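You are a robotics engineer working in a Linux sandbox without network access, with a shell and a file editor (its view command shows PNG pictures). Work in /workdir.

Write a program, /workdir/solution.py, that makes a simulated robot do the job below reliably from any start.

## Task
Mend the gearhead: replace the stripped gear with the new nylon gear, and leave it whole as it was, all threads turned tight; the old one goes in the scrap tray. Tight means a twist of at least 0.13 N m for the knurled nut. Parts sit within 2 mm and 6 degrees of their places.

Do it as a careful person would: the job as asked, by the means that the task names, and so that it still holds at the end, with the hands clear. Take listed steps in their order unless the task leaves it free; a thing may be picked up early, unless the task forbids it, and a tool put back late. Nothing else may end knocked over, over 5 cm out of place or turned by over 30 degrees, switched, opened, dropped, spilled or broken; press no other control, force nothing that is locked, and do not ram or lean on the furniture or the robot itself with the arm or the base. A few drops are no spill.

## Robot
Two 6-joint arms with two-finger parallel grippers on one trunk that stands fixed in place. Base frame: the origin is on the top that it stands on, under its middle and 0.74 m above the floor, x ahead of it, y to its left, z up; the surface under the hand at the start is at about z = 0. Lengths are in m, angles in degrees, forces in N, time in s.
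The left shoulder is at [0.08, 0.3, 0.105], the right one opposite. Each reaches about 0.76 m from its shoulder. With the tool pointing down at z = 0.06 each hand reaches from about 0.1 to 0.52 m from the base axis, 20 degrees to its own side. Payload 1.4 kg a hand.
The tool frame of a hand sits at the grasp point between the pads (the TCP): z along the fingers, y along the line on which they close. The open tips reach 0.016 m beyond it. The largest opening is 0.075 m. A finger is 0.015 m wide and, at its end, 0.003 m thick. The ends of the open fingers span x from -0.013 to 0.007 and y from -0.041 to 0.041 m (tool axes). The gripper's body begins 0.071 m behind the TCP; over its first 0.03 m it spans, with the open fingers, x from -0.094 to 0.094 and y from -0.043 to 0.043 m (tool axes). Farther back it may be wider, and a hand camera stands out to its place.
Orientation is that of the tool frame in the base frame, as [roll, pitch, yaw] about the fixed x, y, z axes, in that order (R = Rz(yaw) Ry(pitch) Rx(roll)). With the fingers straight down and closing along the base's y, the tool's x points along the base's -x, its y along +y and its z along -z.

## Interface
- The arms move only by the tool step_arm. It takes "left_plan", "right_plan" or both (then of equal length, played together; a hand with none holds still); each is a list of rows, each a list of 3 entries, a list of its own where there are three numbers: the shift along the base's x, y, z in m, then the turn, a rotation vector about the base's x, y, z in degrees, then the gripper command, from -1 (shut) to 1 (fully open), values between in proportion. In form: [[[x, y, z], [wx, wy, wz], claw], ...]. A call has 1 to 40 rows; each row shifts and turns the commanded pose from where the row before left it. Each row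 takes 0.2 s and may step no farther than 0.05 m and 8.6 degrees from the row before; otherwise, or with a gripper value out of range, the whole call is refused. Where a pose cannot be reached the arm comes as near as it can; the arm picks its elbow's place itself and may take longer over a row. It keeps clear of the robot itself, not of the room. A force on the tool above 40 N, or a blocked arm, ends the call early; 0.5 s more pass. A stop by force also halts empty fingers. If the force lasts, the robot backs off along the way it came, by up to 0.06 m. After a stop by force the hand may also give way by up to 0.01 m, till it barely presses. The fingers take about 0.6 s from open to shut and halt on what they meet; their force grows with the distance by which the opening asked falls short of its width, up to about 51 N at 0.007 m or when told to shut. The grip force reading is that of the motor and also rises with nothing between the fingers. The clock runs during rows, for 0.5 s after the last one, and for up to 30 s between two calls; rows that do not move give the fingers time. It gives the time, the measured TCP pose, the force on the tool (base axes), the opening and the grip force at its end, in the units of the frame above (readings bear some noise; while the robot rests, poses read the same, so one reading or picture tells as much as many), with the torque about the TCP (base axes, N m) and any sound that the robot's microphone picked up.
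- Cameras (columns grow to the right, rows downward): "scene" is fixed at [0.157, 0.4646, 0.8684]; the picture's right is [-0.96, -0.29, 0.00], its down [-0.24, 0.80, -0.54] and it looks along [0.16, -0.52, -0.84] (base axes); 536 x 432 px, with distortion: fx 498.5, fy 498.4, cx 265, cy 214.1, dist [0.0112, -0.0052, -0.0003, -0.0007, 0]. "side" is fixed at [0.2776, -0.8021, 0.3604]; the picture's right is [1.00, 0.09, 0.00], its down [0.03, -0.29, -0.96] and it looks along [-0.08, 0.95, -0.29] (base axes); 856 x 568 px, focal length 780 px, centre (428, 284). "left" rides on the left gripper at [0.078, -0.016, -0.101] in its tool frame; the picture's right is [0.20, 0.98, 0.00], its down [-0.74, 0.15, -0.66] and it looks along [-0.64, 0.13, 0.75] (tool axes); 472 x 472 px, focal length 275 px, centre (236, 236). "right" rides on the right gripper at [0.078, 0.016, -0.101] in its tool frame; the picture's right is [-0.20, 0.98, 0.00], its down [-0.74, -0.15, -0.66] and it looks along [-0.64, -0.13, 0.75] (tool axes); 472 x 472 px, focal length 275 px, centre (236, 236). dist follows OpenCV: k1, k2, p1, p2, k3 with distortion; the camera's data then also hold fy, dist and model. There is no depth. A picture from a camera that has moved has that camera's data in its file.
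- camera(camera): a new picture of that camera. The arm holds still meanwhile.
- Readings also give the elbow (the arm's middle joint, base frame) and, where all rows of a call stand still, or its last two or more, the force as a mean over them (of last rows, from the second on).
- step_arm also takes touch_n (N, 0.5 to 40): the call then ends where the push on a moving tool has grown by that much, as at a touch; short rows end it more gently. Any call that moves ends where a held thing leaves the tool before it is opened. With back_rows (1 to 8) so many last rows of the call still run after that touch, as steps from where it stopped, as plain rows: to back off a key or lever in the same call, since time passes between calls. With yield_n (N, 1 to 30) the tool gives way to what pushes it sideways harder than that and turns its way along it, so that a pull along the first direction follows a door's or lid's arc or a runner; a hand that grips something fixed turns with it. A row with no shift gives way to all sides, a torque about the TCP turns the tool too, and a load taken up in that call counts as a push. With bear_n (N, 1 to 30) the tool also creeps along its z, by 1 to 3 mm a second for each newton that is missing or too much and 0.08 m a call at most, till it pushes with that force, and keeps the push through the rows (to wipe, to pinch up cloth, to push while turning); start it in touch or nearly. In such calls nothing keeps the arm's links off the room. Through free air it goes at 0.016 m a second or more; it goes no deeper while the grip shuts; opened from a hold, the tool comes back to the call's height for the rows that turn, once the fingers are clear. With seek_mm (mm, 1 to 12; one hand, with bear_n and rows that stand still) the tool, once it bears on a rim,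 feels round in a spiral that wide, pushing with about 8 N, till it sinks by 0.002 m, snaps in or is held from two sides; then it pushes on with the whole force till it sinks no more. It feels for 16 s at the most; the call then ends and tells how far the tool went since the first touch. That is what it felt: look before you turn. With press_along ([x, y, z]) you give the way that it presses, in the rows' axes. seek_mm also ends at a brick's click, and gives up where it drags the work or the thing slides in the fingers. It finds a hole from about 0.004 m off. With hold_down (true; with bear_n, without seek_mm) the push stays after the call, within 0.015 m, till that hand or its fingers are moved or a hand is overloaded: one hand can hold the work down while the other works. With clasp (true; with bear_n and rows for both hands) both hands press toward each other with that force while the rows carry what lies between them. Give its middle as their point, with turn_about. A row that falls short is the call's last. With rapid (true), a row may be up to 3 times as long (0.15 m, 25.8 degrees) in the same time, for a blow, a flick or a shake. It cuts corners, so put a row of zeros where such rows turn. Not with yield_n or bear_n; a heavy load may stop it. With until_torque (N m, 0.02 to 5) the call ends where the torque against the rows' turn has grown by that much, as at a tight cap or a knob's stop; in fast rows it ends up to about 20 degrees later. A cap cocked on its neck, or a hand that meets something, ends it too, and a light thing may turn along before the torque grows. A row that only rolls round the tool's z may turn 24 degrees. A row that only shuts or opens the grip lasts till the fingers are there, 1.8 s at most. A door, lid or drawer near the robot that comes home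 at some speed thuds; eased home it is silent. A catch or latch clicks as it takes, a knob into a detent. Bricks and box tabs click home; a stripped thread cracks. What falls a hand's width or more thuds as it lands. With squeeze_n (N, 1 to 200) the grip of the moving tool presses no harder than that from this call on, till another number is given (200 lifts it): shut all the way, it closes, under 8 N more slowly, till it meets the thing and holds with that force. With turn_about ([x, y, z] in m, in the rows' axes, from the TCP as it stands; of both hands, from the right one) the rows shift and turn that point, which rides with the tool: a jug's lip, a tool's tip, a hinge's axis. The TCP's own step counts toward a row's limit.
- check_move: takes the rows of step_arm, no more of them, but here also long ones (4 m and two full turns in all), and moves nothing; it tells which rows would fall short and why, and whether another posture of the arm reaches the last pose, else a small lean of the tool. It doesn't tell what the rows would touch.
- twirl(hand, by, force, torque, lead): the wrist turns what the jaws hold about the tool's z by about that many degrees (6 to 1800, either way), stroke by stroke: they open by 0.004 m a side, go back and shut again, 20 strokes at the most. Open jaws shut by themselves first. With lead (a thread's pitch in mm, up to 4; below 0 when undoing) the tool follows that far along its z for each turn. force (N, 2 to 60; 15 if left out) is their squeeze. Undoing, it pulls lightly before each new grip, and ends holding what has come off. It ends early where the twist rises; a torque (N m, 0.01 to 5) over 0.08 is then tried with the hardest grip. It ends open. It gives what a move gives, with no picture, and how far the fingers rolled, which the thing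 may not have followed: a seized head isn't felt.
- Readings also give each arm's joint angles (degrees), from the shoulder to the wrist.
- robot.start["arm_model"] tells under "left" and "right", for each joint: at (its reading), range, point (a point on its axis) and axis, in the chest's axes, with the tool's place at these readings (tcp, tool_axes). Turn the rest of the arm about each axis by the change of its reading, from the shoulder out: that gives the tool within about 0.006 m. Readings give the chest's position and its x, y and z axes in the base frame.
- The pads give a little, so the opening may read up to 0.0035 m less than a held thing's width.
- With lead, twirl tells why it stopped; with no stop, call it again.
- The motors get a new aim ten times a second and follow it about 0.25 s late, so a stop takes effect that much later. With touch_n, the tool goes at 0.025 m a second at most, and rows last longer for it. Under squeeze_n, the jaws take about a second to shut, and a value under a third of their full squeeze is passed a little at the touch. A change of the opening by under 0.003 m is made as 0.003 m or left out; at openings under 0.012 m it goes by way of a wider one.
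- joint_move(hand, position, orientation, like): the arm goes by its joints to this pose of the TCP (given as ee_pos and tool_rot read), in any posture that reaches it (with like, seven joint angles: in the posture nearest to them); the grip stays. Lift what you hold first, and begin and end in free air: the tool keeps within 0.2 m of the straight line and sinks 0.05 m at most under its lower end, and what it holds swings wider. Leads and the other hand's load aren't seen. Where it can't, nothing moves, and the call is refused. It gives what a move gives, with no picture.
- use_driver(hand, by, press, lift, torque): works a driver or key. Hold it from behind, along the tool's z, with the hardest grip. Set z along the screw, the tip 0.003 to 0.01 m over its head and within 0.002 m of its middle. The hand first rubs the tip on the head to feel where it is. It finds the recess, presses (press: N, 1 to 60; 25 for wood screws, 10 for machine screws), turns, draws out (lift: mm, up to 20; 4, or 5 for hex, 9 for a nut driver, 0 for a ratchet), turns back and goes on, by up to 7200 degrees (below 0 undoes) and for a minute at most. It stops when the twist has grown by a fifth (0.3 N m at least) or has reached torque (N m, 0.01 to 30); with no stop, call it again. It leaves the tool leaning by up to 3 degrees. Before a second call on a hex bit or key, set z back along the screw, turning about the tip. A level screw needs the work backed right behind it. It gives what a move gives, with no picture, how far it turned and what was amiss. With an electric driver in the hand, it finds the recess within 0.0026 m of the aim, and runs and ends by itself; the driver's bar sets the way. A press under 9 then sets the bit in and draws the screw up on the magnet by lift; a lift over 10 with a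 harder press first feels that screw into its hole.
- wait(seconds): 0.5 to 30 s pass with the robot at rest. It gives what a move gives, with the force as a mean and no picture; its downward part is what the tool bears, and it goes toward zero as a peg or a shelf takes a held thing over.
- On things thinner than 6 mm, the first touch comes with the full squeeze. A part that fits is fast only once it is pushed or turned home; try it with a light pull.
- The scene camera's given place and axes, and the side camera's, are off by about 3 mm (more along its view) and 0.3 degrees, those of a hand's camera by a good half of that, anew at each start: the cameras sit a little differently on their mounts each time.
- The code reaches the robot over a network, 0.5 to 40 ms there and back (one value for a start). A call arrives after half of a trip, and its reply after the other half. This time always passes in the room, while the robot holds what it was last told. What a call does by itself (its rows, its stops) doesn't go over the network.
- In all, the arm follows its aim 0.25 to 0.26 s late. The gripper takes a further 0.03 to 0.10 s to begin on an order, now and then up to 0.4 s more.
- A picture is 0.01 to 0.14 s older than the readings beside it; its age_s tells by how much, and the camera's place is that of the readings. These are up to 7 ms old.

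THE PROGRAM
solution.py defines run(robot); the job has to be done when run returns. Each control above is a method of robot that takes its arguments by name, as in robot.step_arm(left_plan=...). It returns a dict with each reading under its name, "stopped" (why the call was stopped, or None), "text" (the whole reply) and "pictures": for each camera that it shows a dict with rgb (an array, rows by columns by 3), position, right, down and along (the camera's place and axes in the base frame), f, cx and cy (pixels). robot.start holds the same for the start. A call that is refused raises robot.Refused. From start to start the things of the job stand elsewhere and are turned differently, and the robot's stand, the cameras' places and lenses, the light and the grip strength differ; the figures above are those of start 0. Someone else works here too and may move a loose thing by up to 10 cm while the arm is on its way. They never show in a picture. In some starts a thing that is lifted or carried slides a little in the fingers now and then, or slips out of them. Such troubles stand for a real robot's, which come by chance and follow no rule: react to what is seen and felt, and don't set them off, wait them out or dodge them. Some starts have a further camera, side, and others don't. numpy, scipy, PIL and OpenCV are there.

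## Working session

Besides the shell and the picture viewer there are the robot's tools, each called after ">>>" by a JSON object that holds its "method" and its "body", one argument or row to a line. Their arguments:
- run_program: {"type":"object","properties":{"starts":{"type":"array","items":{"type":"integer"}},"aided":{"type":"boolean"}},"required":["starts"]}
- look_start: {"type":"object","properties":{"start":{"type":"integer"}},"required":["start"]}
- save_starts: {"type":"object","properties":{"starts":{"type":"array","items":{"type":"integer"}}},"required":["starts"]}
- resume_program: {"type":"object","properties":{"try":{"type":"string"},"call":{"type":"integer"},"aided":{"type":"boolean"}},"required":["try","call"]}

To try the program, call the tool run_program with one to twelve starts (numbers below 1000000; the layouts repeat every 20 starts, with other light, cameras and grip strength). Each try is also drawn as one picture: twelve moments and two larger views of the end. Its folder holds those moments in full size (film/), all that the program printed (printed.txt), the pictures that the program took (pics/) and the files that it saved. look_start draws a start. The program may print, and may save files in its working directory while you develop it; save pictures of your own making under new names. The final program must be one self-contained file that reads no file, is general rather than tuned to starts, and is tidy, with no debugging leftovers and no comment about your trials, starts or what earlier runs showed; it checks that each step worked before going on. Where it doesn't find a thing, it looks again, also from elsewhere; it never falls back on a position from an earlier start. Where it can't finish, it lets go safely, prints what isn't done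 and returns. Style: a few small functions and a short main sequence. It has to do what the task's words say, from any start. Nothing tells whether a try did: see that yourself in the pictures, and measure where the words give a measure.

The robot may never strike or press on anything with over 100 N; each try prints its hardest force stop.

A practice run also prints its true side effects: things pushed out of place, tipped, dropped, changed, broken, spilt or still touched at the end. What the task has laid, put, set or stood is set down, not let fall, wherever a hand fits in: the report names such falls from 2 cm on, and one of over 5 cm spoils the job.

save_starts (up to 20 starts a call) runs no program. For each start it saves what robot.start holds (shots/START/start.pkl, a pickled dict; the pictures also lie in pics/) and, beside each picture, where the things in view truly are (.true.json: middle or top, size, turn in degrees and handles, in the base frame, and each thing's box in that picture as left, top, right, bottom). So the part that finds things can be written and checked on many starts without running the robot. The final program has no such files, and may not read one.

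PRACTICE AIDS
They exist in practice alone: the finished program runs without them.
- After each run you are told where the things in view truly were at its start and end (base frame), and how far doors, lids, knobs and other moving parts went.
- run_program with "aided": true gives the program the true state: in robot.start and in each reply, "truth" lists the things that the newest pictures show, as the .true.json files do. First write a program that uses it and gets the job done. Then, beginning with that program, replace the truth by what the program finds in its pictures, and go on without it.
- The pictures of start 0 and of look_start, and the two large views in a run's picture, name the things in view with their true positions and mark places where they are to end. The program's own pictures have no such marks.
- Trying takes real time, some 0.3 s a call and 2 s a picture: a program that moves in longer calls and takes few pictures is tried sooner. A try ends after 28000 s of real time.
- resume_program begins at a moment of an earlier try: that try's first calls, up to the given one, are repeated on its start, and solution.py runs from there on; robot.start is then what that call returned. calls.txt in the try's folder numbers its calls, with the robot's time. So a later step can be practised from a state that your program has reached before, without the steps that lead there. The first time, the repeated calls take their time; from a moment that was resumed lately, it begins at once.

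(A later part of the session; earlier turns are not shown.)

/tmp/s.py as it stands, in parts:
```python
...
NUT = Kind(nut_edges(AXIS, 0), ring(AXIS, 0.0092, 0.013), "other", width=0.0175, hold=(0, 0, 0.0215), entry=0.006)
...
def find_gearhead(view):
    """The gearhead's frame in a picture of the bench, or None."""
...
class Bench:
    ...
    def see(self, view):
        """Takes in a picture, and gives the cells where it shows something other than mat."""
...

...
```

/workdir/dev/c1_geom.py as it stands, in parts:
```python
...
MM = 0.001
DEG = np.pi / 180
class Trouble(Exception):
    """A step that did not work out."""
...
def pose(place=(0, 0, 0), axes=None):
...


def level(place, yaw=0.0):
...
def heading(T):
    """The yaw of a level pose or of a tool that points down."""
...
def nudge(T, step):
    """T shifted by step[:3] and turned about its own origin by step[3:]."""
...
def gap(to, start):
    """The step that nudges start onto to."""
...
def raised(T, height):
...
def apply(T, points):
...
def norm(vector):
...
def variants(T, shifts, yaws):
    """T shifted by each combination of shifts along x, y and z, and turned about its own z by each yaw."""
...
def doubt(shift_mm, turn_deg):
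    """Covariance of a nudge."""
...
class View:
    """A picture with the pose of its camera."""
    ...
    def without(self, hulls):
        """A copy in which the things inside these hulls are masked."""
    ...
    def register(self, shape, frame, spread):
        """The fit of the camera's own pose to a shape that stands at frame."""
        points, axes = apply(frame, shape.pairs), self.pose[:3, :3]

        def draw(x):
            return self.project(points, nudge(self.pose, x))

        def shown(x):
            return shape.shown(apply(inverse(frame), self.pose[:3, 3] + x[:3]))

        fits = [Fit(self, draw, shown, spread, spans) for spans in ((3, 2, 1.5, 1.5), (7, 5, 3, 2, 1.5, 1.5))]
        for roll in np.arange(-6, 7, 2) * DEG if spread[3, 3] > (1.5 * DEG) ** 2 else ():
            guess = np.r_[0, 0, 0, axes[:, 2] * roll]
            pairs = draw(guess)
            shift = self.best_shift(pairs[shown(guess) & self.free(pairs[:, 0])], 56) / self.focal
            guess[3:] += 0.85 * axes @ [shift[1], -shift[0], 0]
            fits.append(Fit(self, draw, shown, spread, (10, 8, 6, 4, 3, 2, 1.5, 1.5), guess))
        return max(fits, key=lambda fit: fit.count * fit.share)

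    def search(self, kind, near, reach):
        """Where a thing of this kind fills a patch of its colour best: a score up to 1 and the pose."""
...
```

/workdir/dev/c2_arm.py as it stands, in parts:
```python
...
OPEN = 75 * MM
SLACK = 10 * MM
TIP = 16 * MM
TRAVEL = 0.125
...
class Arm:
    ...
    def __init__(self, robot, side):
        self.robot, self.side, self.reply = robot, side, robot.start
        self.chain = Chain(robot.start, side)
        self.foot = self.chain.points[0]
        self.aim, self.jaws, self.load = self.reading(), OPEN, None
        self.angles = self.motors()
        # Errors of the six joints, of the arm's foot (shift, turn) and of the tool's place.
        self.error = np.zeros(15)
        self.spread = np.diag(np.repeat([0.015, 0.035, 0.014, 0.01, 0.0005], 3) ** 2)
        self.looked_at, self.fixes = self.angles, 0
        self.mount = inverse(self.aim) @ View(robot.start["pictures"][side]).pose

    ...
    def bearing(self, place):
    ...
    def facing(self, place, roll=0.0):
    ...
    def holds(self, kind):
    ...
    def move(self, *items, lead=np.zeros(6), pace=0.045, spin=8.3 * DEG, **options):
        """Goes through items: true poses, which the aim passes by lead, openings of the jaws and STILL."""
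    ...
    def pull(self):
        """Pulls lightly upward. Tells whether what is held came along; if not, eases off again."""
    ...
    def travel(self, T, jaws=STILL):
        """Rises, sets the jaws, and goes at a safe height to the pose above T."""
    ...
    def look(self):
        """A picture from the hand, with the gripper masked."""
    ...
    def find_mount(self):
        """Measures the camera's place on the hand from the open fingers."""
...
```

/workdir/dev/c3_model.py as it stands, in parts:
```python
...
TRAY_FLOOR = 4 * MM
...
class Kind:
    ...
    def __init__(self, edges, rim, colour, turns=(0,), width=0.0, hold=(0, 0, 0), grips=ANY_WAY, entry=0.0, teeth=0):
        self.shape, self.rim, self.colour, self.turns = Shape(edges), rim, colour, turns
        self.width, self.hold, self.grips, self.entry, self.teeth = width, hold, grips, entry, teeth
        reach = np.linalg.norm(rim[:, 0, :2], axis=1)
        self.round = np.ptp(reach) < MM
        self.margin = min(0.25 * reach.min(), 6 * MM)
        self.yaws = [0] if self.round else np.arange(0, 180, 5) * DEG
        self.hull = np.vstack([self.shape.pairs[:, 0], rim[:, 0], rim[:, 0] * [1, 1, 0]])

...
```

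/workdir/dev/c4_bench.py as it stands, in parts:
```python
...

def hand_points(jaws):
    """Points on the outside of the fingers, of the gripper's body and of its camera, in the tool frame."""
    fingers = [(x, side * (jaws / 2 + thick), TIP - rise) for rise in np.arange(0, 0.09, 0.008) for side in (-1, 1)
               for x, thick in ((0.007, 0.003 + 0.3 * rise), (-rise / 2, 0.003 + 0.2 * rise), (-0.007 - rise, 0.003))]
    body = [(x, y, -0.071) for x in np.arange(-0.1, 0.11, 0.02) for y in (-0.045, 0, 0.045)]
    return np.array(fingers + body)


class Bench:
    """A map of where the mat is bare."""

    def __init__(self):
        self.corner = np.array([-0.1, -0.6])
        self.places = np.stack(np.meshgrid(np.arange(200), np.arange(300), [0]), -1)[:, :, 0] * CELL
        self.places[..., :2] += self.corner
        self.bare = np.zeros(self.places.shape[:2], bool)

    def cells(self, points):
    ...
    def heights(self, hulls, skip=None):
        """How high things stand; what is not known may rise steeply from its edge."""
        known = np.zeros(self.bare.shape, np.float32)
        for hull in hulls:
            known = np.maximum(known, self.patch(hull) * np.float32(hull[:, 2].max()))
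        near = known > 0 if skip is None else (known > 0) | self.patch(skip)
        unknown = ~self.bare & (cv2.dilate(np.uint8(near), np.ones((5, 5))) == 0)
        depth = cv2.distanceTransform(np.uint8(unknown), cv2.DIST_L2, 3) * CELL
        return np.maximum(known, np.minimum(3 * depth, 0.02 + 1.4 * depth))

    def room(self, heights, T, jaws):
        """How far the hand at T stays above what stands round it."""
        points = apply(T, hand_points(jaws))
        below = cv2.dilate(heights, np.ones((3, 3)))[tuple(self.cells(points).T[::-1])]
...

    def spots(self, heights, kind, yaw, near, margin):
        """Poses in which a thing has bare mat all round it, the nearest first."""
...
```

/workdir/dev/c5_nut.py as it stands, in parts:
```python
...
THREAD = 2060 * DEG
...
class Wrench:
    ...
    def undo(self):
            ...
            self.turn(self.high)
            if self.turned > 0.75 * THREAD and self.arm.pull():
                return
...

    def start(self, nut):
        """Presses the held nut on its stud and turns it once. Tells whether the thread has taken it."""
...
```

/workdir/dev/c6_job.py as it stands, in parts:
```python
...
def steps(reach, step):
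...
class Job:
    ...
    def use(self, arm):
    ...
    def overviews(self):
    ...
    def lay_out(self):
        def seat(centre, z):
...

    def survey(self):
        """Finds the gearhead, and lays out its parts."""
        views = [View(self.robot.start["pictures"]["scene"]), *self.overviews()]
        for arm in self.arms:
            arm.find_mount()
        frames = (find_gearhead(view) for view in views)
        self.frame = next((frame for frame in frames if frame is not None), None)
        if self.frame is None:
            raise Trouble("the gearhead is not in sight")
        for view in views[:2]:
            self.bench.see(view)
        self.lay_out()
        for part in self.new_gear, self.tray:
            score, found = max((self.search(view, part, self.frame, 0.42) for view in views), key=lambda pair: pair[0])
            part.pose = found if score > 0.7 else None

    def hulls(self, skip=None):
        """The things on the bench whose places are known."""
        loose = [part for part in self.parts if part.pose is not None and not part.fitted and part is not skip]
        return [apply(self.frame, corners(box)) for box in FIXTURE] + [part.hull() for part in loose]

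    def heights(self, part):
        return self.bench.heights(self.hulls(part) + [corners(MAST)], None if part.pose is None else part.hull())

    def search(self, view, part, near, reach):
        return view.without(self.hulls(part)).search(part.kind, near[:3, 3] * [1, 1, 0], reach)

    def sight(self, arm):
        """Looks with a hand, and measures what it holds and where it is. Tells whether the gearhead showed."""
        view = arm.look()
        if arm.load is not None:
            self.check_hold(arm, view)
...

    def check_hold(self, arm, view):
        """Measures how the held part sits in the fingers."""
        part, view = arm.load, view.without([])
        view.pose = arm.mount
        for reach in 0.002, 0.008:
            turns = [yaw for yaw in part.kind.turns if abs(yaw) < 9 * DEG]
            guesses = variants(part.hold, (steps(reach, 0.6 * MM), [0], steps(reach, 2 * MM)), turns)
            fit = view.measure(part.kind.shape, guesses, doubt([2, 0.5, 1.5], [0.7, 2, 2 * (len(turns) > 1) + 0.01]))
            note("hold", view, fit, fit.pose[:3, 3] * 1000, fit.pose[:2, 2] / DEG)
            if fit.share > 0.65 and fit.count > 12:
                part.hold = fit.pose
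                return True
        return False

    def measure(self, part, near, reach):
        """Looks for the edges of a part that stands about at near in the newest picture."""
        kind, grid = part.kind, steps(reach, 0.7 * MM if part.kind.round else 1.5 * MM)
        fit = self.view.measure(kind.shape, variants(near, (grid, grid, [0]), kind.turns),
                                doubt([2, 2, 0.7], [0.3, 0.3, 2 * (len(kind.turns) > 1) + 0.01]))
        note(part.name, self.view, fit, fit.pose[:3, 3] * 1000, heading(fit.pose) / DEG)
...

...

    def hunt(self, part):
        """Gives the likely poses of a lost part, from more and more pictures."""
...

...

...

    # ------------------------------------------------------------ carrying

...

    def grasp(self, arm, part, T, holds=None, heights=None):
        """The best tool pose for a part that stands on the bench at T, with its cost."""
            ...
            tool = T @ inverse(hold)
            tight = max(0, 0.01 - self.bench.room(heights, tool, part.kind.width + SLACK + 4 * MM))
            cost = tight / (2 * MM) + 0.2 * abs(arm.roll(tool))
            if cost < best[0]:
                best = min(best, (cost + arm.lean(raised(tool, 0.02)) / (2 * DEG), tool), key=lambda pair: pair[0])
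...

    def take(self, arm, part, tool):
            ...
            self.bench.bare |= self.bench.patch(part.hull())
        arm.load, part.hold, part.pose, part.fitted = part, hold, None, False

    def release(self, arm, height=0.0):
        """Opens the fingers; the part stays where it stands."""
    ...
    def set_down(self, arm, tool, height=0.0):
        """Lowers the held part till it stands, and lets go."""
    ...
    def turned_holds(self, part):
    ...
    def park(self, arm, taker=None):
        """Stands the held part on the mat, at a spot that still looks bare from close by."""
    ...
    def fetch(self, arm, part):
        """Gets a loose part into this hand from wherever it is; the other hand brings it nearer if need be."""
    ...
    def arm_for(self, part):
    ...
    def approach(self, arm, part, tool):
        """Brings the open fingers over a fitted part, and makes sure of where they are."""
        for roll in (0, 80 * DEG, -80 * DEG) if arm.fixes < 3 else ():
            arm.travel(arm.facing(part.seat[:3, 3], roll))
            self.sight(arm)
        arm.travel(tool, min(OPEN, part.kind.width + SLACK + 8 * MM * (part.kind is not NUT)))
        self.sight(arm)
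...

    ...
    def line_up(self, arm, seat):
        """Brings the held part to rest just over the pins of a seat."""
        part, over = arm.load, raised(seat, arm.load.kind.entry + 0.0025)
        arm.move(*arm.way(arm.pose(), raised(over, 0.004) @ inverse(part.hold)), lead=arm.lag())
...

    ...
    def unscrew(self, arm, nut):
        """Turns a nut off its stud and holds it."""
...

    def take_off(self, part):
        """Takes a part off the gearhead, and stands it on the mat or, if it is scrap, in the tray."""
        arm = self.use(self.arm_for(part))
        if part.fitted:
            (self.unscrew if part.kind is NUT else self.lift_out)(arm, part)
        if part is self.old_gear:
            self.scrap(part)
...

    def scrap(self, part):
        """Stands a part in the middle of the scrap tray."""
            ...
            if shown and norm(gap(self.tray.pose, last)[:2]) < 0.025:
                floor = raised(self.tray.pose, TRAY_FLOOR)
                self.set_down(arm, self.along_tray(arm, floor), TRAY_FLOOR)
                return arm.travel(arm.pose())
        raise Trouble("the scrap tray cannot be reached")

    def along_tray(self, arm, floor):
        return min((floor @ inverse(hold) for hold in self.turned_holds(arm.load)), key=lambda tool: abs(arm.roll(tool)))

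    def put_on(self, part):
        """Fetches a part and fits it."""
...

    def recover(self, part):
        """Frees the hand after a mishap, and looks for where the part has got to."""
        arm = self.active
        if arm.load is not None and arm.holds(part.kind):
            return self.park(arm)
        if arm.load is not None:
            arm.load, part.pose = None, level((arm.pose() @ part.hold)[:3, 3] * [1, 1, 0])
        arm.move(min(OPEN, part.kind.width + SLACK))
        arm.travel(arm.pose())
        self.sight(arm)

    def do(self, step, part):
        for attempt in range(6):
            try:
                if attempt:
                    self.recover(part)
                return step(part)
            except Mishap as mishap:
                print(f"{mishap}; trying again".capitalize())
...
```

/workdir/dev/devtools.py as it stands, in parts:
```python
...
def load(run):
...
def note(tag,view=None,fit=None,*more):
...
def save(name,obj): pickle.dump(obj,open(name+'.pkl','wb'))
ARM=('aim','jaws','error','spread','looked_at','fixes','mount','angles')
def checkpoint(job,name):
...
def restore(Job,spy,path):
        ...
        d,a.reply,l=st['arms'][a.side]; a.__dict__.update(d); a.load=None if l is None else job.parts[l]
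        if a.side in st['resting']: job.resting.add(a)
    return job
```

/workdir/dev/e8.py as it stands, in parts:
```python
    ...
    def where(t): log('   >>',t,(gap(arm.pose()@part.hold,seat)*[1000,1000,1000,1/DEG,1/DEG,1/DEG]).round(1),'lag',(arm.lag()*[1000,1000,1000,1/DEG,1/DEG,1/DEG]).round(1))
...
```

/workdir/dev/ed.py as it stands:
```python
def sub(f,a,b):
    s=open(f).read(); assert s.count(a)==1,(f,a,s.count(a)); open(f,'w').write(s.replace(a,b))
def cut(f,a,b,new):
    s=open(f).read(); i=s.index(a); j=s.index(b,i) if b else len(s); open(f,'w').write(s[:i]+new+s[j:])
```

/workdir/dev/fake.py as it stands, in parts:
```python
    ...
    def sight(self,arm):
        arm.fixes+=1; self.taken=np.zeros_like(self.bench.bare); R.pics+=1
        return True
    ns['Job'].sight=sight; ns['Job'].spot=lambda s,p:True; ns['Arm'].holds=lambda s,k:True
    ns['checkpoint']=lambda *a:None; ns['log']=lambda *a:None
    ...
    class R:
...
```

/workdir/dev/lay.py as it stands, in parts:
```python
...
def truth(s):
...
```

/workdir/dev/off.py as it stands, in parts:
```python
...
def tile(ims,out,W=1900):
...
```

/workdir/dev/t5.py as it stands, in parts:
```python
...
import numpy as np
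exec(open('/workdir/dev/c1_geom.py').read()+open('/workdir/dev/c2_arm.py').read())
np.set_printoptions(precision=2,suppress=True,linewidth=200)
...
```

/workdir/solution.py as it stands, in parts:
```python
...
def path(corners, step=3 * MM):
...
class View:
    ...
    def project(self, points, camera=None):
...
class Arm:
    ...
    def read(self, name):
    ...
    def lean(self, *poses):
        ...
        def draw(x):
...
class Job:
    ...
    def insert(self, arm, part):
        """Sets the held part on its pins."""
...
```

```bash
cd /workdir/dev; python3 - <<'E'
from ed import *
sub('c1_geom.py',"spread[3, 3] > (1.5 * DEG) ** 2","spread[3, 3] > DEG ** 2")
# ---- fix 3
cut('c4_bench.py',"def hand_points","class Bench",'''def hand_points(T, jaws, bearing):
    """Points on the outside of the fingers, the gripper's body, its camera and the wrist."""
    fingers = [(x, side * (jaws / 2 + thick), TIP - rise) for rise in np.arange(0, 0.075, 0.008) for side in (-1, 1)
               for x, thick in ((0.007, 0.003 + 0.3 * rise), (-rise / 2, 0.003 + 0.2 * rise),
                                (-0.007 - max(rise, 1.6 * rise - 0.025), 0.003))]
    body = [(x, y, -0.071) for x in np.arange(-0.1, 0.11, 0.02) for y in (-0.045, 0, 0.045)]
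    wrist = apply(level(apply(T, [-0.044, 0, -0.14]), bearing), [(0.11, y, 0) for y in (-0.035, 0, 0.035)])
    return np.vstack([apply(T, fingers + body), wrist])


''')
sub('c4_bench.py',"return np.maximum(known, np.minimum(3 * depth, 0.02 + 1.4 * depth))","return np.maximum(known, np.minimum(3 * depth, 0.01 + 2 * depth))")
cut('c4_bench.py',"    def room(self","    def spots",'''    def room(self, heights, arm, T, jaws):
        """How far the hand at T stays above what stands round it."""
        points = hand_points(T, jaws, arm.bearing(T[:3, 3]))
        below = cv2.dilate(heights, np.ones((3, 3)))[tuple(self.cells(points).T[::-1])]
        return np.where(below > 0, points[:, 2] - below, 1).min()

''')
sub('c6_job.py',"self.bench.room(heights, tool, part.kind.width + SLACK + 4 * MM))\n            cost = tight / (2 * MM) + 0.2 * abs(arm.roll(tool))\n            if cost < best[0]:",
"self.bench.room(heights, arm, tool, part.kind.width + SLACK + 4 * MM))\n            cost = tight / (2 * MM) + 0.2 * abs(arm.roll(tool))\n            if cost < best[0] and tight < 0.06:")
# ---- fix 2
cut('c6_job.py',"        for part in self.new_gear, self.tray:","    def hulls",'''        for part in self.new_gear, self.tray:
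            score, found = max((self.search(view, part, self.frame, 0.5) for view in views), key=lambda pair: pair[0])
            note("survey", (part.name, score))
            part.pose = found if score > part.kind.likely else next(self.hunt(part))

''')
cut('c6_job.py',"    def hunt(self","    # ------------------------------------------------------------ carrying",'''    def lookouts(self, part, near):
        """Pictures from the fixed cameras, and then from the hands wherever they have room."""
        for view in self.overviews():
            yield view
        stands = [(arm, arm.facing(apply(level(arm.foot * [1, 1, 0], bearing * np.sign(arm.foot[1])), [radius, 0, TRAVEL]), roll))
                  for arm in self.arms for bearing in np.array([-70, -35, 0, 35]) * DEG
                  for radius, roll in ((0.35, 0), (0.25, 1.2), (0.25, -1.2))]
        for arm, stand in sorted(stands, key=lambda pair: norm((pair[1] - near)[:2, 3])):
            if self.bench.room(self.heights(part), arm, stand, OPEN) > 0.01:
                self.use(arm).travel(stand, OPEN)
                self.sight(arm)
                yield self.view

    def hunt(self, part):
        """Gives the likely poses of a lost part, from more and more pictures."""
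        near = self.frame if part.pose is None else part.pose
        for view in self.lookouts(part, near):
            for reach in 0.13, 0.5:
                score, found = self.search(view, part, near, reach)
                note("hunt", (part.name, reach, score))
                if score > part.kind.likely:
                    yield found
                    break
        raise Trouble(f"the {part.name} is not to be found")

''')
sub('c3_model.py',"        self.yaws = [0]","        self.likely = 0.35 if colour == \"red\" else 0.68\n        self.yaws = [0]")
sub('c6_job.py','''                floor = raised(self.tray.pose, TRAY_FLOOR)
                self.set_down(arm, self.along_tray(arm, floor), TRAY_FLOOR)
                return arm.travel(arm.pose())
''','''                floor, holds = raised(self.tray.pose, TRAY_FLOOR), self.turned_holds(part)
                tool = self.grasp(arm, part, floor, holds, self.heights(self.tray))[1]
                if tool is not None:
                    arm.travel(tool)
                    self.set_down(arm, tool, TRAY_FLOOR)
                    return arm.travel(arm.pose())
''')
cut('c6_job.py',"    def along_tray","    def put_on","")
E
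grep -n "hold " ../runs/013_start24/log.txt | sed -n 1,60p | cut -c1-150
```

```text
85:  # hold share 0.67 n 16 [ 0.2 -0.1  0.  -0.8 -0.8  0. ] [-0.967 -0.089 23.501] [ 0.043 -0.044]
174:  # hold share 0.71 n 17 [-0.  -0.  -0.2 -0.3 -2.4 -0. ] [-1.238 -0.047 23.34 ] [ 0.137 -0.015]
273:  # hold share 0.92 n 22 [0.2 0.1 0.  0.7 0.1 0. ] [ 0.82   0.08  21.521] [-0.005  0.041]
358:  # hold share 0.79 n 19 [-0.1  0.1 -0.2  0.5 -1.2 -0. ] [-1.917  0.064 23.323] [0.071 0.029]
397:  # hold share 0.91 n 115 [-1.2 -0.1  0.9 -2.   5.5 -3.4] [-17.981  -0.107  27.879] [-0.276 -0.041]
438:  # hold share 0.89 n 99 [ 0.3 -0.2 -1.  -1.7 -2.  -5.7] [-1.794 -0.17  43.036] [-0.095 -0.29 ]
493:  # hold share 0.85 n 120 [-0.1 -0.2 -0.  -3.1 -1.7 -9.6] [-1.493 -0.169 22.786] [ 0.194 -0.045]
547:  # hold share 0.87 n 125 [ 0.8  0.2 -0.8  2.7 -4.2  1.9] [-1.535  0.236 24.762] [0.377 0.221]
593:  # hold share 0.88 n 125 [-0.2 -0.1  0.  -0.6 -2.2  1.2] [-1.046 -0.139 22.44 ] [ 0.028 -0.056]
603:  # hold share 0.94 n 132 [-0.1 -0.   0.1 -0.3  0.5  0.4] [-1.11  -0.175 22.544] [ 0.001 -0.072]
615:  # hold share 0.91 n 129 [-0.  -0.   0.   0.3 -1.7  0.2] [-1.156 -0.191 22.59 ] [ 0.097 -0.057]
625:  # hold share 0.95 n 135 [-0.   0.   0.   0.6  0.1  0.3] [-1.157 -0.191 22.598] [ 0.09  -0.023]
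660:  # hold share 0.94 n 133 [-0.  -0.  -0.   0.5 -2.4 -0.6] [-1.178 -0.191 22.576] [0.23  0.007]
688:  # hold share 0.88 n 99 [-0.2 -0.2 -0.2 -3.   3.5 -1.4] [-0.714 -0.191 43.823] [-0.174 -0.057]
698:  # hold share 0.76 n 84 [ 0.  -0.   0.1 -0.5  2.5  2.1] [-0.699 -0.232 43.912] [-0.315 -0.084]
722:  # hold share 0.83 n 93 [ 0.  -0.  -0.   0.4  0.6  1.8] [-0.681 -0.244 43.893] [-0.348 -0.06 ]
751:  # hold share 1.00 n 128 [-0.1 -0.   0.  -1.5  4.  -4. ] [-18.26   -0.012  28.697] [-0.38  -0.189]
761:  # hold share 1.00 n 128 [ 0.   0.  -0.  -0.8  0.2 -0.1] [-18.253   0.009  28.685] [-0.389 -0.233]
768:  # hold share 1.00 n 128 [ 0.   0.  -0.  -0.6  0.1 -0.1] [-18.234   0.028  28.669] [-0.393 -0.265]
780:  # hold share 1.00 n 128 [ 0.   0.  -0.  -0.4  0.2  0. ] [-18.227   0.037  28.665] [-0.403 -0.287]
823:  # hold share 0.83 n 106 [ 0.2 -0.   0.2 -0.2  7.7  0.1] [-18.069   0.021  28.865] [-0.842 -0.301]
851:  # hold share 0.92 n 22 [ 0.1 -0.1 -0.1 -0.6 -2.2 -0. ] [-2.221 -0.096 23.23 ] [0.066 0.048]
861:  # hold share 0.67 n 16 [ 0.1 -0.1 -0.1 -0.4 -2.3 -0. ] [-2.163 -0.151 23.125] [0.199 0.026]
873:  # hold share 0.75 n 18 [ 0.  -0.  -0.1 -0.2 -1.3 -0. ] [-2.131 -0.179 23.071] [0.276 0.016]
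881:  # hold share 0.75 n 18 [-0.1 -0.  -0.2 -0.3 -2.9 -0. ] [-3.465 -0.217 24.88 ] [ 0.445 -0.   ]
1039:  # hold share 1.00 n 24 [0.2 0.  0.2 0.2 4.1 0. ] [ 1.205  0.02  20.968] [-0.255 -0.018]
1049:  # hold share 0.71 n 17 [-0.  -0.1  0.1 -0.4  5.7  0. ] [-0.02  -0.031 23.069] [-0.584 -0.039]
1061:  # hold share 0.83 n 20 [-0.  -0.1 -0.2 -0.7 -2.6  0. ] [-1.265 -0.106 24.885] [-0.433 -0.077]
1073:  # hold share 0.79 n 19 [ 0.1 -0.   0.2 -0.2  4.2  0. ] [ 0.043 -0.126 23.037] [-0.671 -0.086]
1212:  # hold share 0.96 n 22 [-0.1 -0.   0.1 -0.4  4.9  0. ] [ 0.478 -0.033 20.574] [-0.496  0.047]
1222:  # hold share 0.74 n 17 [ 0.  -0.   0.2 -0.1  5.9  0. ] [ 0.526 -0.039 20.779] [-0.833  0.042]
1233:  # hold share 0.87 n 20 [-0.   0.1 -0.2  0.7 -1.1 -0. ] [-0.68   0.056 22.625] [-0.769  0.084]
1245:  # hold share 0.67 n 16 [-0.1  0.  -0.2  0.2 -4.3 -0. ] [-2.01   0.097 24.413] [-0.52   0.098]
1382:  # hold share 1.00 n 23 [0.  0.1 0.1 0.5 5.7 0. ] [-0.136  0.059 18.101] [-0.304 -0.054]
1392:  # hold share 0.74 n 17 [-0.   0.1 -0.   0.7  2.6 -0. ] [-0.78   0.128 20.066] [-0.454 -0.013]
1403:  # hold share 0.64 n 16 [-0.2  0.1 -0.2  0.6 -1.7 -0. ] [-2.133  0.207 21.853] [-0.36  0.02]
1404:  # hold share 0.64 n 16 [-0.2  0.1 -0.2  0.6 -1.7 -0. ] [-2.133  0.207 21.853] [-0.36  0.02]
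```

```bash
cd /workdir/dev; python3 - <<'E'
from ed import *
cut('c6_job.py',"    def survey(self):","    def hulls",'''    def survey(self):
        """Finds the gearhead, the new gear and the scrap tray."""
        views = [View(self.robot.start["pictures"]["scene"]), *self.overviews()]
        frames = (find_gearhead(view) for view in views)
        self.frame = next((frame for frame in frames if frame is not None), None)
        if self.frame is None:
            raise Trouble("the gearhead is not in sight")
        for view in views[:2]:
            self.bench.see(view)
        self.lay_out()
        for arm in self.arms[::-1]:
            views += self.take_bearings(arm)
        for part in self.new_gear, self.tray:
            score, found = max((self.search(view, part, self.frame, 0.5) for view in views), key=lambda pair: pair[0])
            note("survey", (part.name, score, found[:3, 3] * 1000 if score else 0))
            part.pose = found if score > part.kind.likely else next(self.hunt(part))

    def take_bearings(self, arm):
        """Learns a hand's errors from pictures of the gearhead, and gives these pictures."""
        reach, views = (self.frame[:3, 3] - arm.foot) * [1, 1, 0], []
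        place = arm.foot + reach * min(1, 0.41 / norm(reach))
        for roll in np.array([0, 80, -80, -40, 40, 0]) * DEG:
            self.use(arm).travel(arm.facing(place, roll))
            arm.mounted = arm.mounted or arm.find_mount()
            if arm.mounted and self.sight(arm):
                views.append(self.view)
            if len(views) == 3:
                return views
        raise Trouble(f"the {arm.side} hand cannot make out the gearhead")

''')
sub('c6_job.py','''*self.overviews()]
        frames''','''*self.overviews()]
        for arm in self.arms:
            arm.mounted = arm.find_mount()
        frames''')
sub('c6_job.py','''        for roll in (0, 80 * DEG, -80 * DEG) if arm.fixes < 3 else ():
            arm.travel(arm.facing(part.seat[:3, 3], roll))
            self.sight(arm)
''','')
cut('c6_job.py',"    def check_hold(self","    def measure",'''    def check_hold(self, arm, view):
        """Measures how the held part sits in the fingers."""
        part, view = arm.load, view.without([])
        view.pose = arm.mount
        turns = [yaw for yaw in part.kind.turns if abs(yaw) < 9 * DEG]
        spread = doubt([2, 0.5, 0.05], [0.7, 1.5, 2 * (len(turns) > 1) + 0.01])
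        near = variants(part.hold, (steps(0.002, 0.6 * MM), [0], [0]), turns)
        fit = view.measure(part.kind.shape, near, spread)
        note("hold", view, fit, fit.pose[:3, 3] * 1000, fit.pose[:2, 2] / DEG)
        if fit.share < 0.6:
            wide = [variants(nudge(part.hold, [0, 0, 0, 0, tilt, 0]), (steps(0.01, MM), [0], steps(0.008, 4 * MM) + 0.004), turns)
                    for tilt in steps(21 * DEG, 7 * DEG)]
            slid = view.measure(part.kind.shape, np.concatenate(wide), spread + doubt([0, 0, 2], [0, 3, 0]), 10)
            note("slid", view, slid, slid.pose[:3, 3] * 1000, slid.pose[:2, 2] / DEG)
            fit = slid if slid.count > 1.25 * fit.count else fit
        if fit.share > 0.5 and fit.count > 11:
            part.hold = fit.pose

''')
sub('c6_job.py','''        arm.load, part.hold, part.pose, part.fitted = part, hold, None, False
''','''        arm.load, part.hold, part.pose, part.fitted = part, hold, None, False
        self.check_hold(arm, arm.look())
''')
sub('c6_job.py',"arm.load.kind.entry + 0.0025)","arm.load.kind.entry + 0.003)")
cut('c6_job.py',"    def take_off(self","    def scrap",'''    def remove(self, arm, part):
        if part.fitted:
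            (self.unscrew if part.kind is NUT else self.lift_out)(self.use(arm), part)

    def take_off(self, part):
        """Takes a part off the gearhead, and stands it on the mat or, if it is scrap, in the tray."""
        arm = self.arm_for(part)
        self.remove(arm, part)
        if part is self.old_gear:
            return self.scrap(part)
        self.fetch(arm, part)
        self.park(arm)

''')
sub('c6_job.py','''        if part.fitted:
            self.unscrew(self.use(arm), part)
        self.fetch''','''        self.remove(arm, part)
        self.fetch''')
cut('c6_job.py',"    def recover(self","    def do(",'''    def recover(self, part):
        """Frees the hand after a mishap, and looks for where the part has got to."""
        arm = self.active
        if arm.load is not None and arm.holds(part.kind):
            return self.park(arm)
        if arm.load is not None:
            arm.load, part.pose = None, arm.pose() @ part.hold
        arm.move(min(OPEN, part.kind.width + SLACK))
        arm.travel(arm.pose())
        if part.pose is None:
            return
        part.fitted = False
        if norm(gap(part.pose, part.seat)[:2]) < 0.03:
            self.sight(arm)
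            part.fitted = any(self.measure(part, raised(part.seat, rise), MM) is not None for rise in (0, 0.003, 0.006))
        part.pose = part.seat if part.fitted else level(part.pose[:3, 3] * [1, 1, 0], heading(part.pose))

''')
sub('c5_nut.py',"            if self.turned > 0.75 * THREAD and self.arm.pull():","            if self.arm.pull():")
sub('c2_arm.py',"self.looked_at, self.fixes = self.angles, 0","self.looked_at, self.fixes, self.mounted = self.angles, 0, False")
sub('devtools.py',"'mount','angles')","'mount','angles','mounted')")
sub('devtools.py',"        if a.side in st['resting']: job.resting.add(a)\n","        if a.side in st['resting']: job.resting.add(a)\n        else: job.active=a\n")
sub('fake.py',"arm.fixes+=1; self.taken=np.zeros_like(self.bench.bare); R.pics+=1","arm.fixes+=1; self.taken=np.zeros_like(self.bench.bare); R.pics+=1; self.view=ns['View'](st['pictures']['scene'])")
sub('fake.py',"ns['Job'].sight=sight;","ns['Job'].sight=sight; ns['Job'].check_hold=lambda *a:None;\n    def hunt(self,p):\n        n={'new gear':'new nylon gear'}.get(p.name,p.name); T=lay.truth(s); print('HUNT',n,end=' '); yield ns['level']([*T[n]['centre'][:2],0],np.radians(T[n]['yaw']))\n    ns['Job'].hunt=hunt;")
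E
./build.sh m1.py && time python3 fake.py 2>&1 | cut -c1-220
```

```text
0 sim 765 pics 64 lean 5 cpu 8.5 nut:r0 nut:r0 nut:r0 nut:r0 cov:r0 out:r0 str:r0 str:l0 >new:r0 >out:r0 >cov:r0 >nut:r0 >nut:r0 >nut:r0 >nut:r0
1 sim 754 pics 63 lean 10 cpu 8.6 nut:r0 nut:r0 nut:r0 nut:r0 cov:r0 out:r0 str:r0 str:l0 >new:r0 >out:r0 >cov:r0 >nut:r0 >nut:r0 >nut:r0 >nut:r0
2 sim 759 pics 64 lean 5 cpu 7.4 nut:r0 nut:r0 nut:l0 nut:l0 cov:r0 out:r0 str:r0 str:l0 >new:r0 >out:r0 >cov:r0 >nut:r0 >nut:r0 >nut:l0 >nut:l0
3 sim 758 pics 64 lean 5 cpu 9.8 nut:r0 nut:r0 nut:r0 nut:r0 cov:r0 out:r0 str:r0 str:l0 >new:r0 >out:r0 >cov:r0 >nut:r0 >nut:r0 >nut:r0 >nut:r0
4 HUNT new nylon gear Traceback (most recent call last):
  File "/workdir/dev/fake.py", line 67, in <module>
    t=time.time(); print(s,end=' '); ns['run'](R()); job=J['job']
                                     ~~~~~~~~~^^^^^
  File "/workdir/solution.py", line 1368, in run
    job.do(job.put_on, part); checkpoint(job,'%02d'%(k+7))
    ~~~~~~^^^^^^^^^^^^^^^^^^
  File "/workdir/solution.py", line 1351, in do
    return step(part)
  File "/workdir/solution.py", line 1326, in put_on
    self.fetch(arm, part)
    ~~~~~~~~~~^^^^^^^^^^^
  File "/workdir/solution.py", line 1169, in fetch
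    part.pose = next(guesses)
                ~~~~^^^^^^^^^
StopIteration
real	0m39.767s
user	0m38.850s
sys	0m1.291s
```

```bash
cd /workdir/dev; cat > t7.py <<'E'
import sys; sys.path.insert(0,'/workdir/dev')
import numpy as np,cv2,lay,off
src=open('/workdir/solution.py').read(); ims=[]
for s in map(int,sys.argv[1:]):
    ns={}; exec(compile(src,'s','exec'),ns); ns['note']=lambda *a:None; st=lay.start(s); T=lay.truth(s)
    class R: start=st
    job=ns['Job'](R()); v=ns['View'](st['pictures']['scene']); job.frame=ns['find_gearhead'](v); job.bench.see(v); job.lay_out()
    p=job.new_gear; p.pose=ns['level']([*T['new nylon gear']['centre'][:2],0],0)
    H=job.heights(p)
    for arm in job.arms:
        rooms=[(round(np.degrees(ns['heading'](t))),round(job.bench.room(H,arm,t,.034)*1000),round(np.degrees(min(9,arm.lean(ns['raised'](t,.02)))))) for t in [p.pose@np.linalg.inv(h) for h in job.holds(arm,p)]]
        print(s,arm.side,rooms)
    im=cv2.applyColorMap(np.uint8(np.clip(H/.2,0,1)*255),cv2.COLORMAP_VIRIDIS); c=job.bench.cells(p.pose[:3,3]); cv2.circle(im,(int(c[0]),int(c[1])),5,(0,0,255))
    ims+=[cv2.resize(im[40:260,0:170].transpose(1,0,2)[::-1,::-1],None,fx=2.5,fy=2.5,interpolation=cv2.INTER_NEAREST),st['pictures']['scene']['rgb'][...,::-1]]
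off.tile(ims,'/workdir/pics/z1.png',1200)
E
python3 t7.py 4 10
```

```text
4 right [(15, -906, 0), (45, -906, 0), (75, -906, 0), (105, -906, 0), (135, -953, 0), (165, -953, 0), (-165, -953, 0), (-135, -953, 516), (-105, -906, 516), (-75, -906, 516), (-45, -906, 516), (-15, -906, 0)]
4 left [(15, -906, 0), (45, -906, 516), (75, -906, 516), (105, -906, 516), (135, -953, 516), (165, -953, 0), (-165, -953, 0), (-135, -953, 0), (-105, -906, 0), (-75, -906, 0), (-45, -906, 0), (-15, -906, 0)]
10 right [(15, -906, 0), (45, -906, 0), (75, 62, 0), (105, 23, 0), (135, -937, 0), (165, -945, 0), (-165, -945, 0), (-135, -906, 516), (-105, 52, 516), (-75, 31, 516), (-45, -906, 516), (-15, -906, 0)]
10 left [(15, -906, 0), (45, -906, 516), (75, 62, 516), (105, 23, 516), (135, -937, 516), (165, -945, 0), (-165, -945, 0), (-135, -906, 0), (-105, 52, 0), (-75, 31, 0), (-45, -906, 0), (-15, -906, 0)]
```

View /workdir/pics/z1.png

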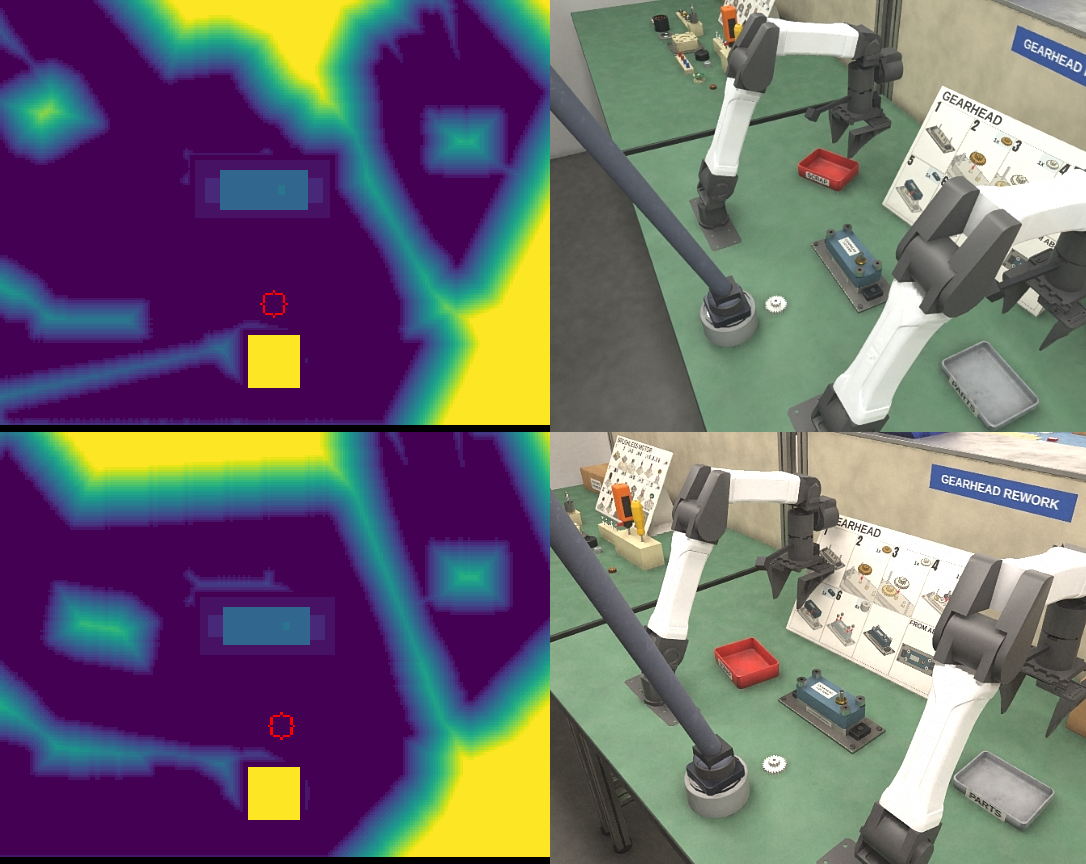

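```bash
cd /workdir/dev; cat > t8.py <<'E'
import sys; sys.path.insert(0,'/workdir/dev')
import numpy as np,cv2,lay,off
ns={}; exec(compile(open('/workdir/solution.py').read(),'s','exec'),ns); ims=[]
for s in (4,10,7):
    st=lay.start(s); v=ns['View'](st['pictures']['scene']); R=ns['ring']
    pts=np.vstack([R((0,0),r,z,24)[:,0] for r,z in((.052,0),(.052,.04),(.022,.1),(.022,.2))])
    c=v.project(np.array([0,0,.06])).astype(int); crop=(max(0,c[0]-70),max(0,c[1]-100),c[0]+70,min(c[1]+70,430))
    ims.append(off.draw(v,pts,crop,3))
off.tile(ims,'/workdir/pics/z1.png',1400)
E
python3 t8.py
```

```text
(no output)
```

View /workdir/pics/z1.png

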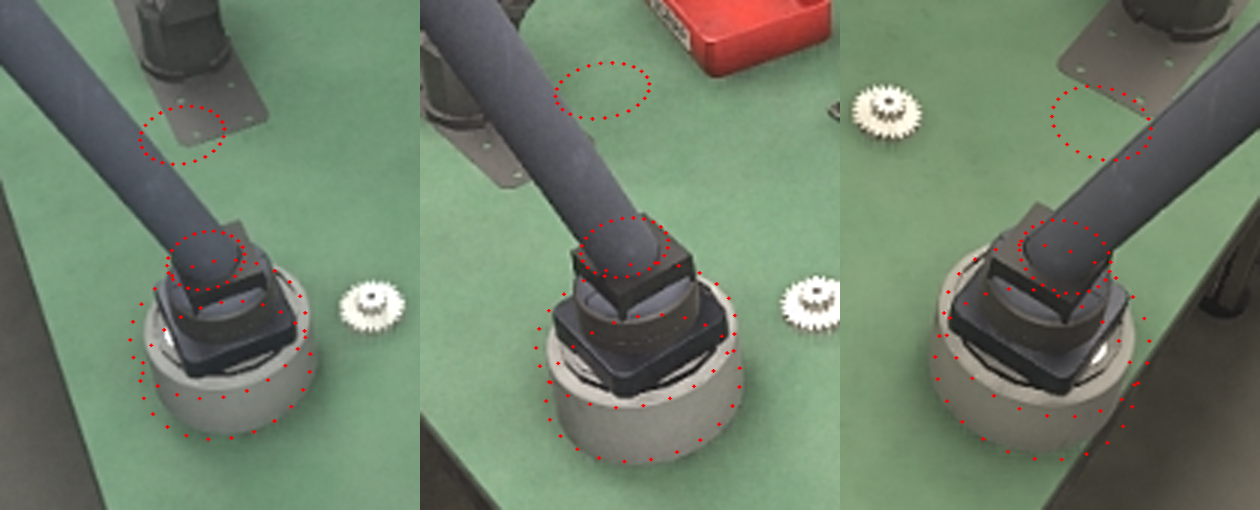

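```bash
cd /workdir/dev; cat > t8.py <<'E'
import sys; sys.path.insert(0,'/workdir/dev')
import numpy as np,cv2,lay,off
ims=[]
for s in range(20):
    st=lay.start(s); P=st['pictures']
    print(s,np.round(P['scene']['position'],2),np.round(P['side']['position'],2) if 'side' in P else '')
for s in [s for s in range(20) if 'side' in lay.start(s)['pictures']][:4]:
    P=lay.start(s)['pictures']; ims+=[cv2.resize(P['side']['rgb'][...,::-1],(600,400)),cv2.resize(P['scene']['rgb'][...,::-1],(400,322))]
off.tile(ims,'/workdir/pics/z1.png',2000)
E
python3 t8.py
```

```text
0 [0.16 0.46 0.87] [ 0.28 -0.8   0.36]
1 [-0.22  0.45  0.68] [ 0.08 -0.24  0.95]
2 [-0.15  0.54  0.75] [ 0.14 -0.78  0.44]
3 [-0.2   0.3   0.83] [ 0.07 -1.13  0.46]
4 [-0.1  -0.57  0.74] [0.   0.06 1.06]
5 [0.84 0.11 0.8 ] [ 0.07 -0.78  0.49]
6 [0.43 0.02 1.02] [ 0.12 -0.87  0.44]
7 [-0.17  0.54  0.8 ] [ 0.24 -0.85  0.49]
8 [-0.14  0.31  0.84] [ 0.39 -0.    1.01]
9 [ 0.81 -0.04  0.76] [0.07 0.81 0.32]
10 [-0.29 -0.55  0.66] [0.28 0.84 0.4 ]
11 [-0.13  0.49  0.76] [ 0.29 -0.76  0.5 ]
12 [0.04 0.41 0.86] [0.97 0.11 0.64]
13 [0.74 0.39 0.68] [-0.38  0.5   0.35]
14 [-0.23 -0.22  0.83] [-0.36  0.99  0.51]
15 [-0.01 -0.45  0.8 ] [0.16 0.76 0.43]
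16 [-0.03  0.44  0.9 ] [ 0.02 -0.81  0.46]
17 [-0.22  0.46  0.7 ] [ 0.15 -0.77  0.5 ]
18 [-0.04 -0.57  0.75] [0.17 0.82 0.36]
19 [-0.1  -0.36  0.79] [0.07 0.75 0.35]
```

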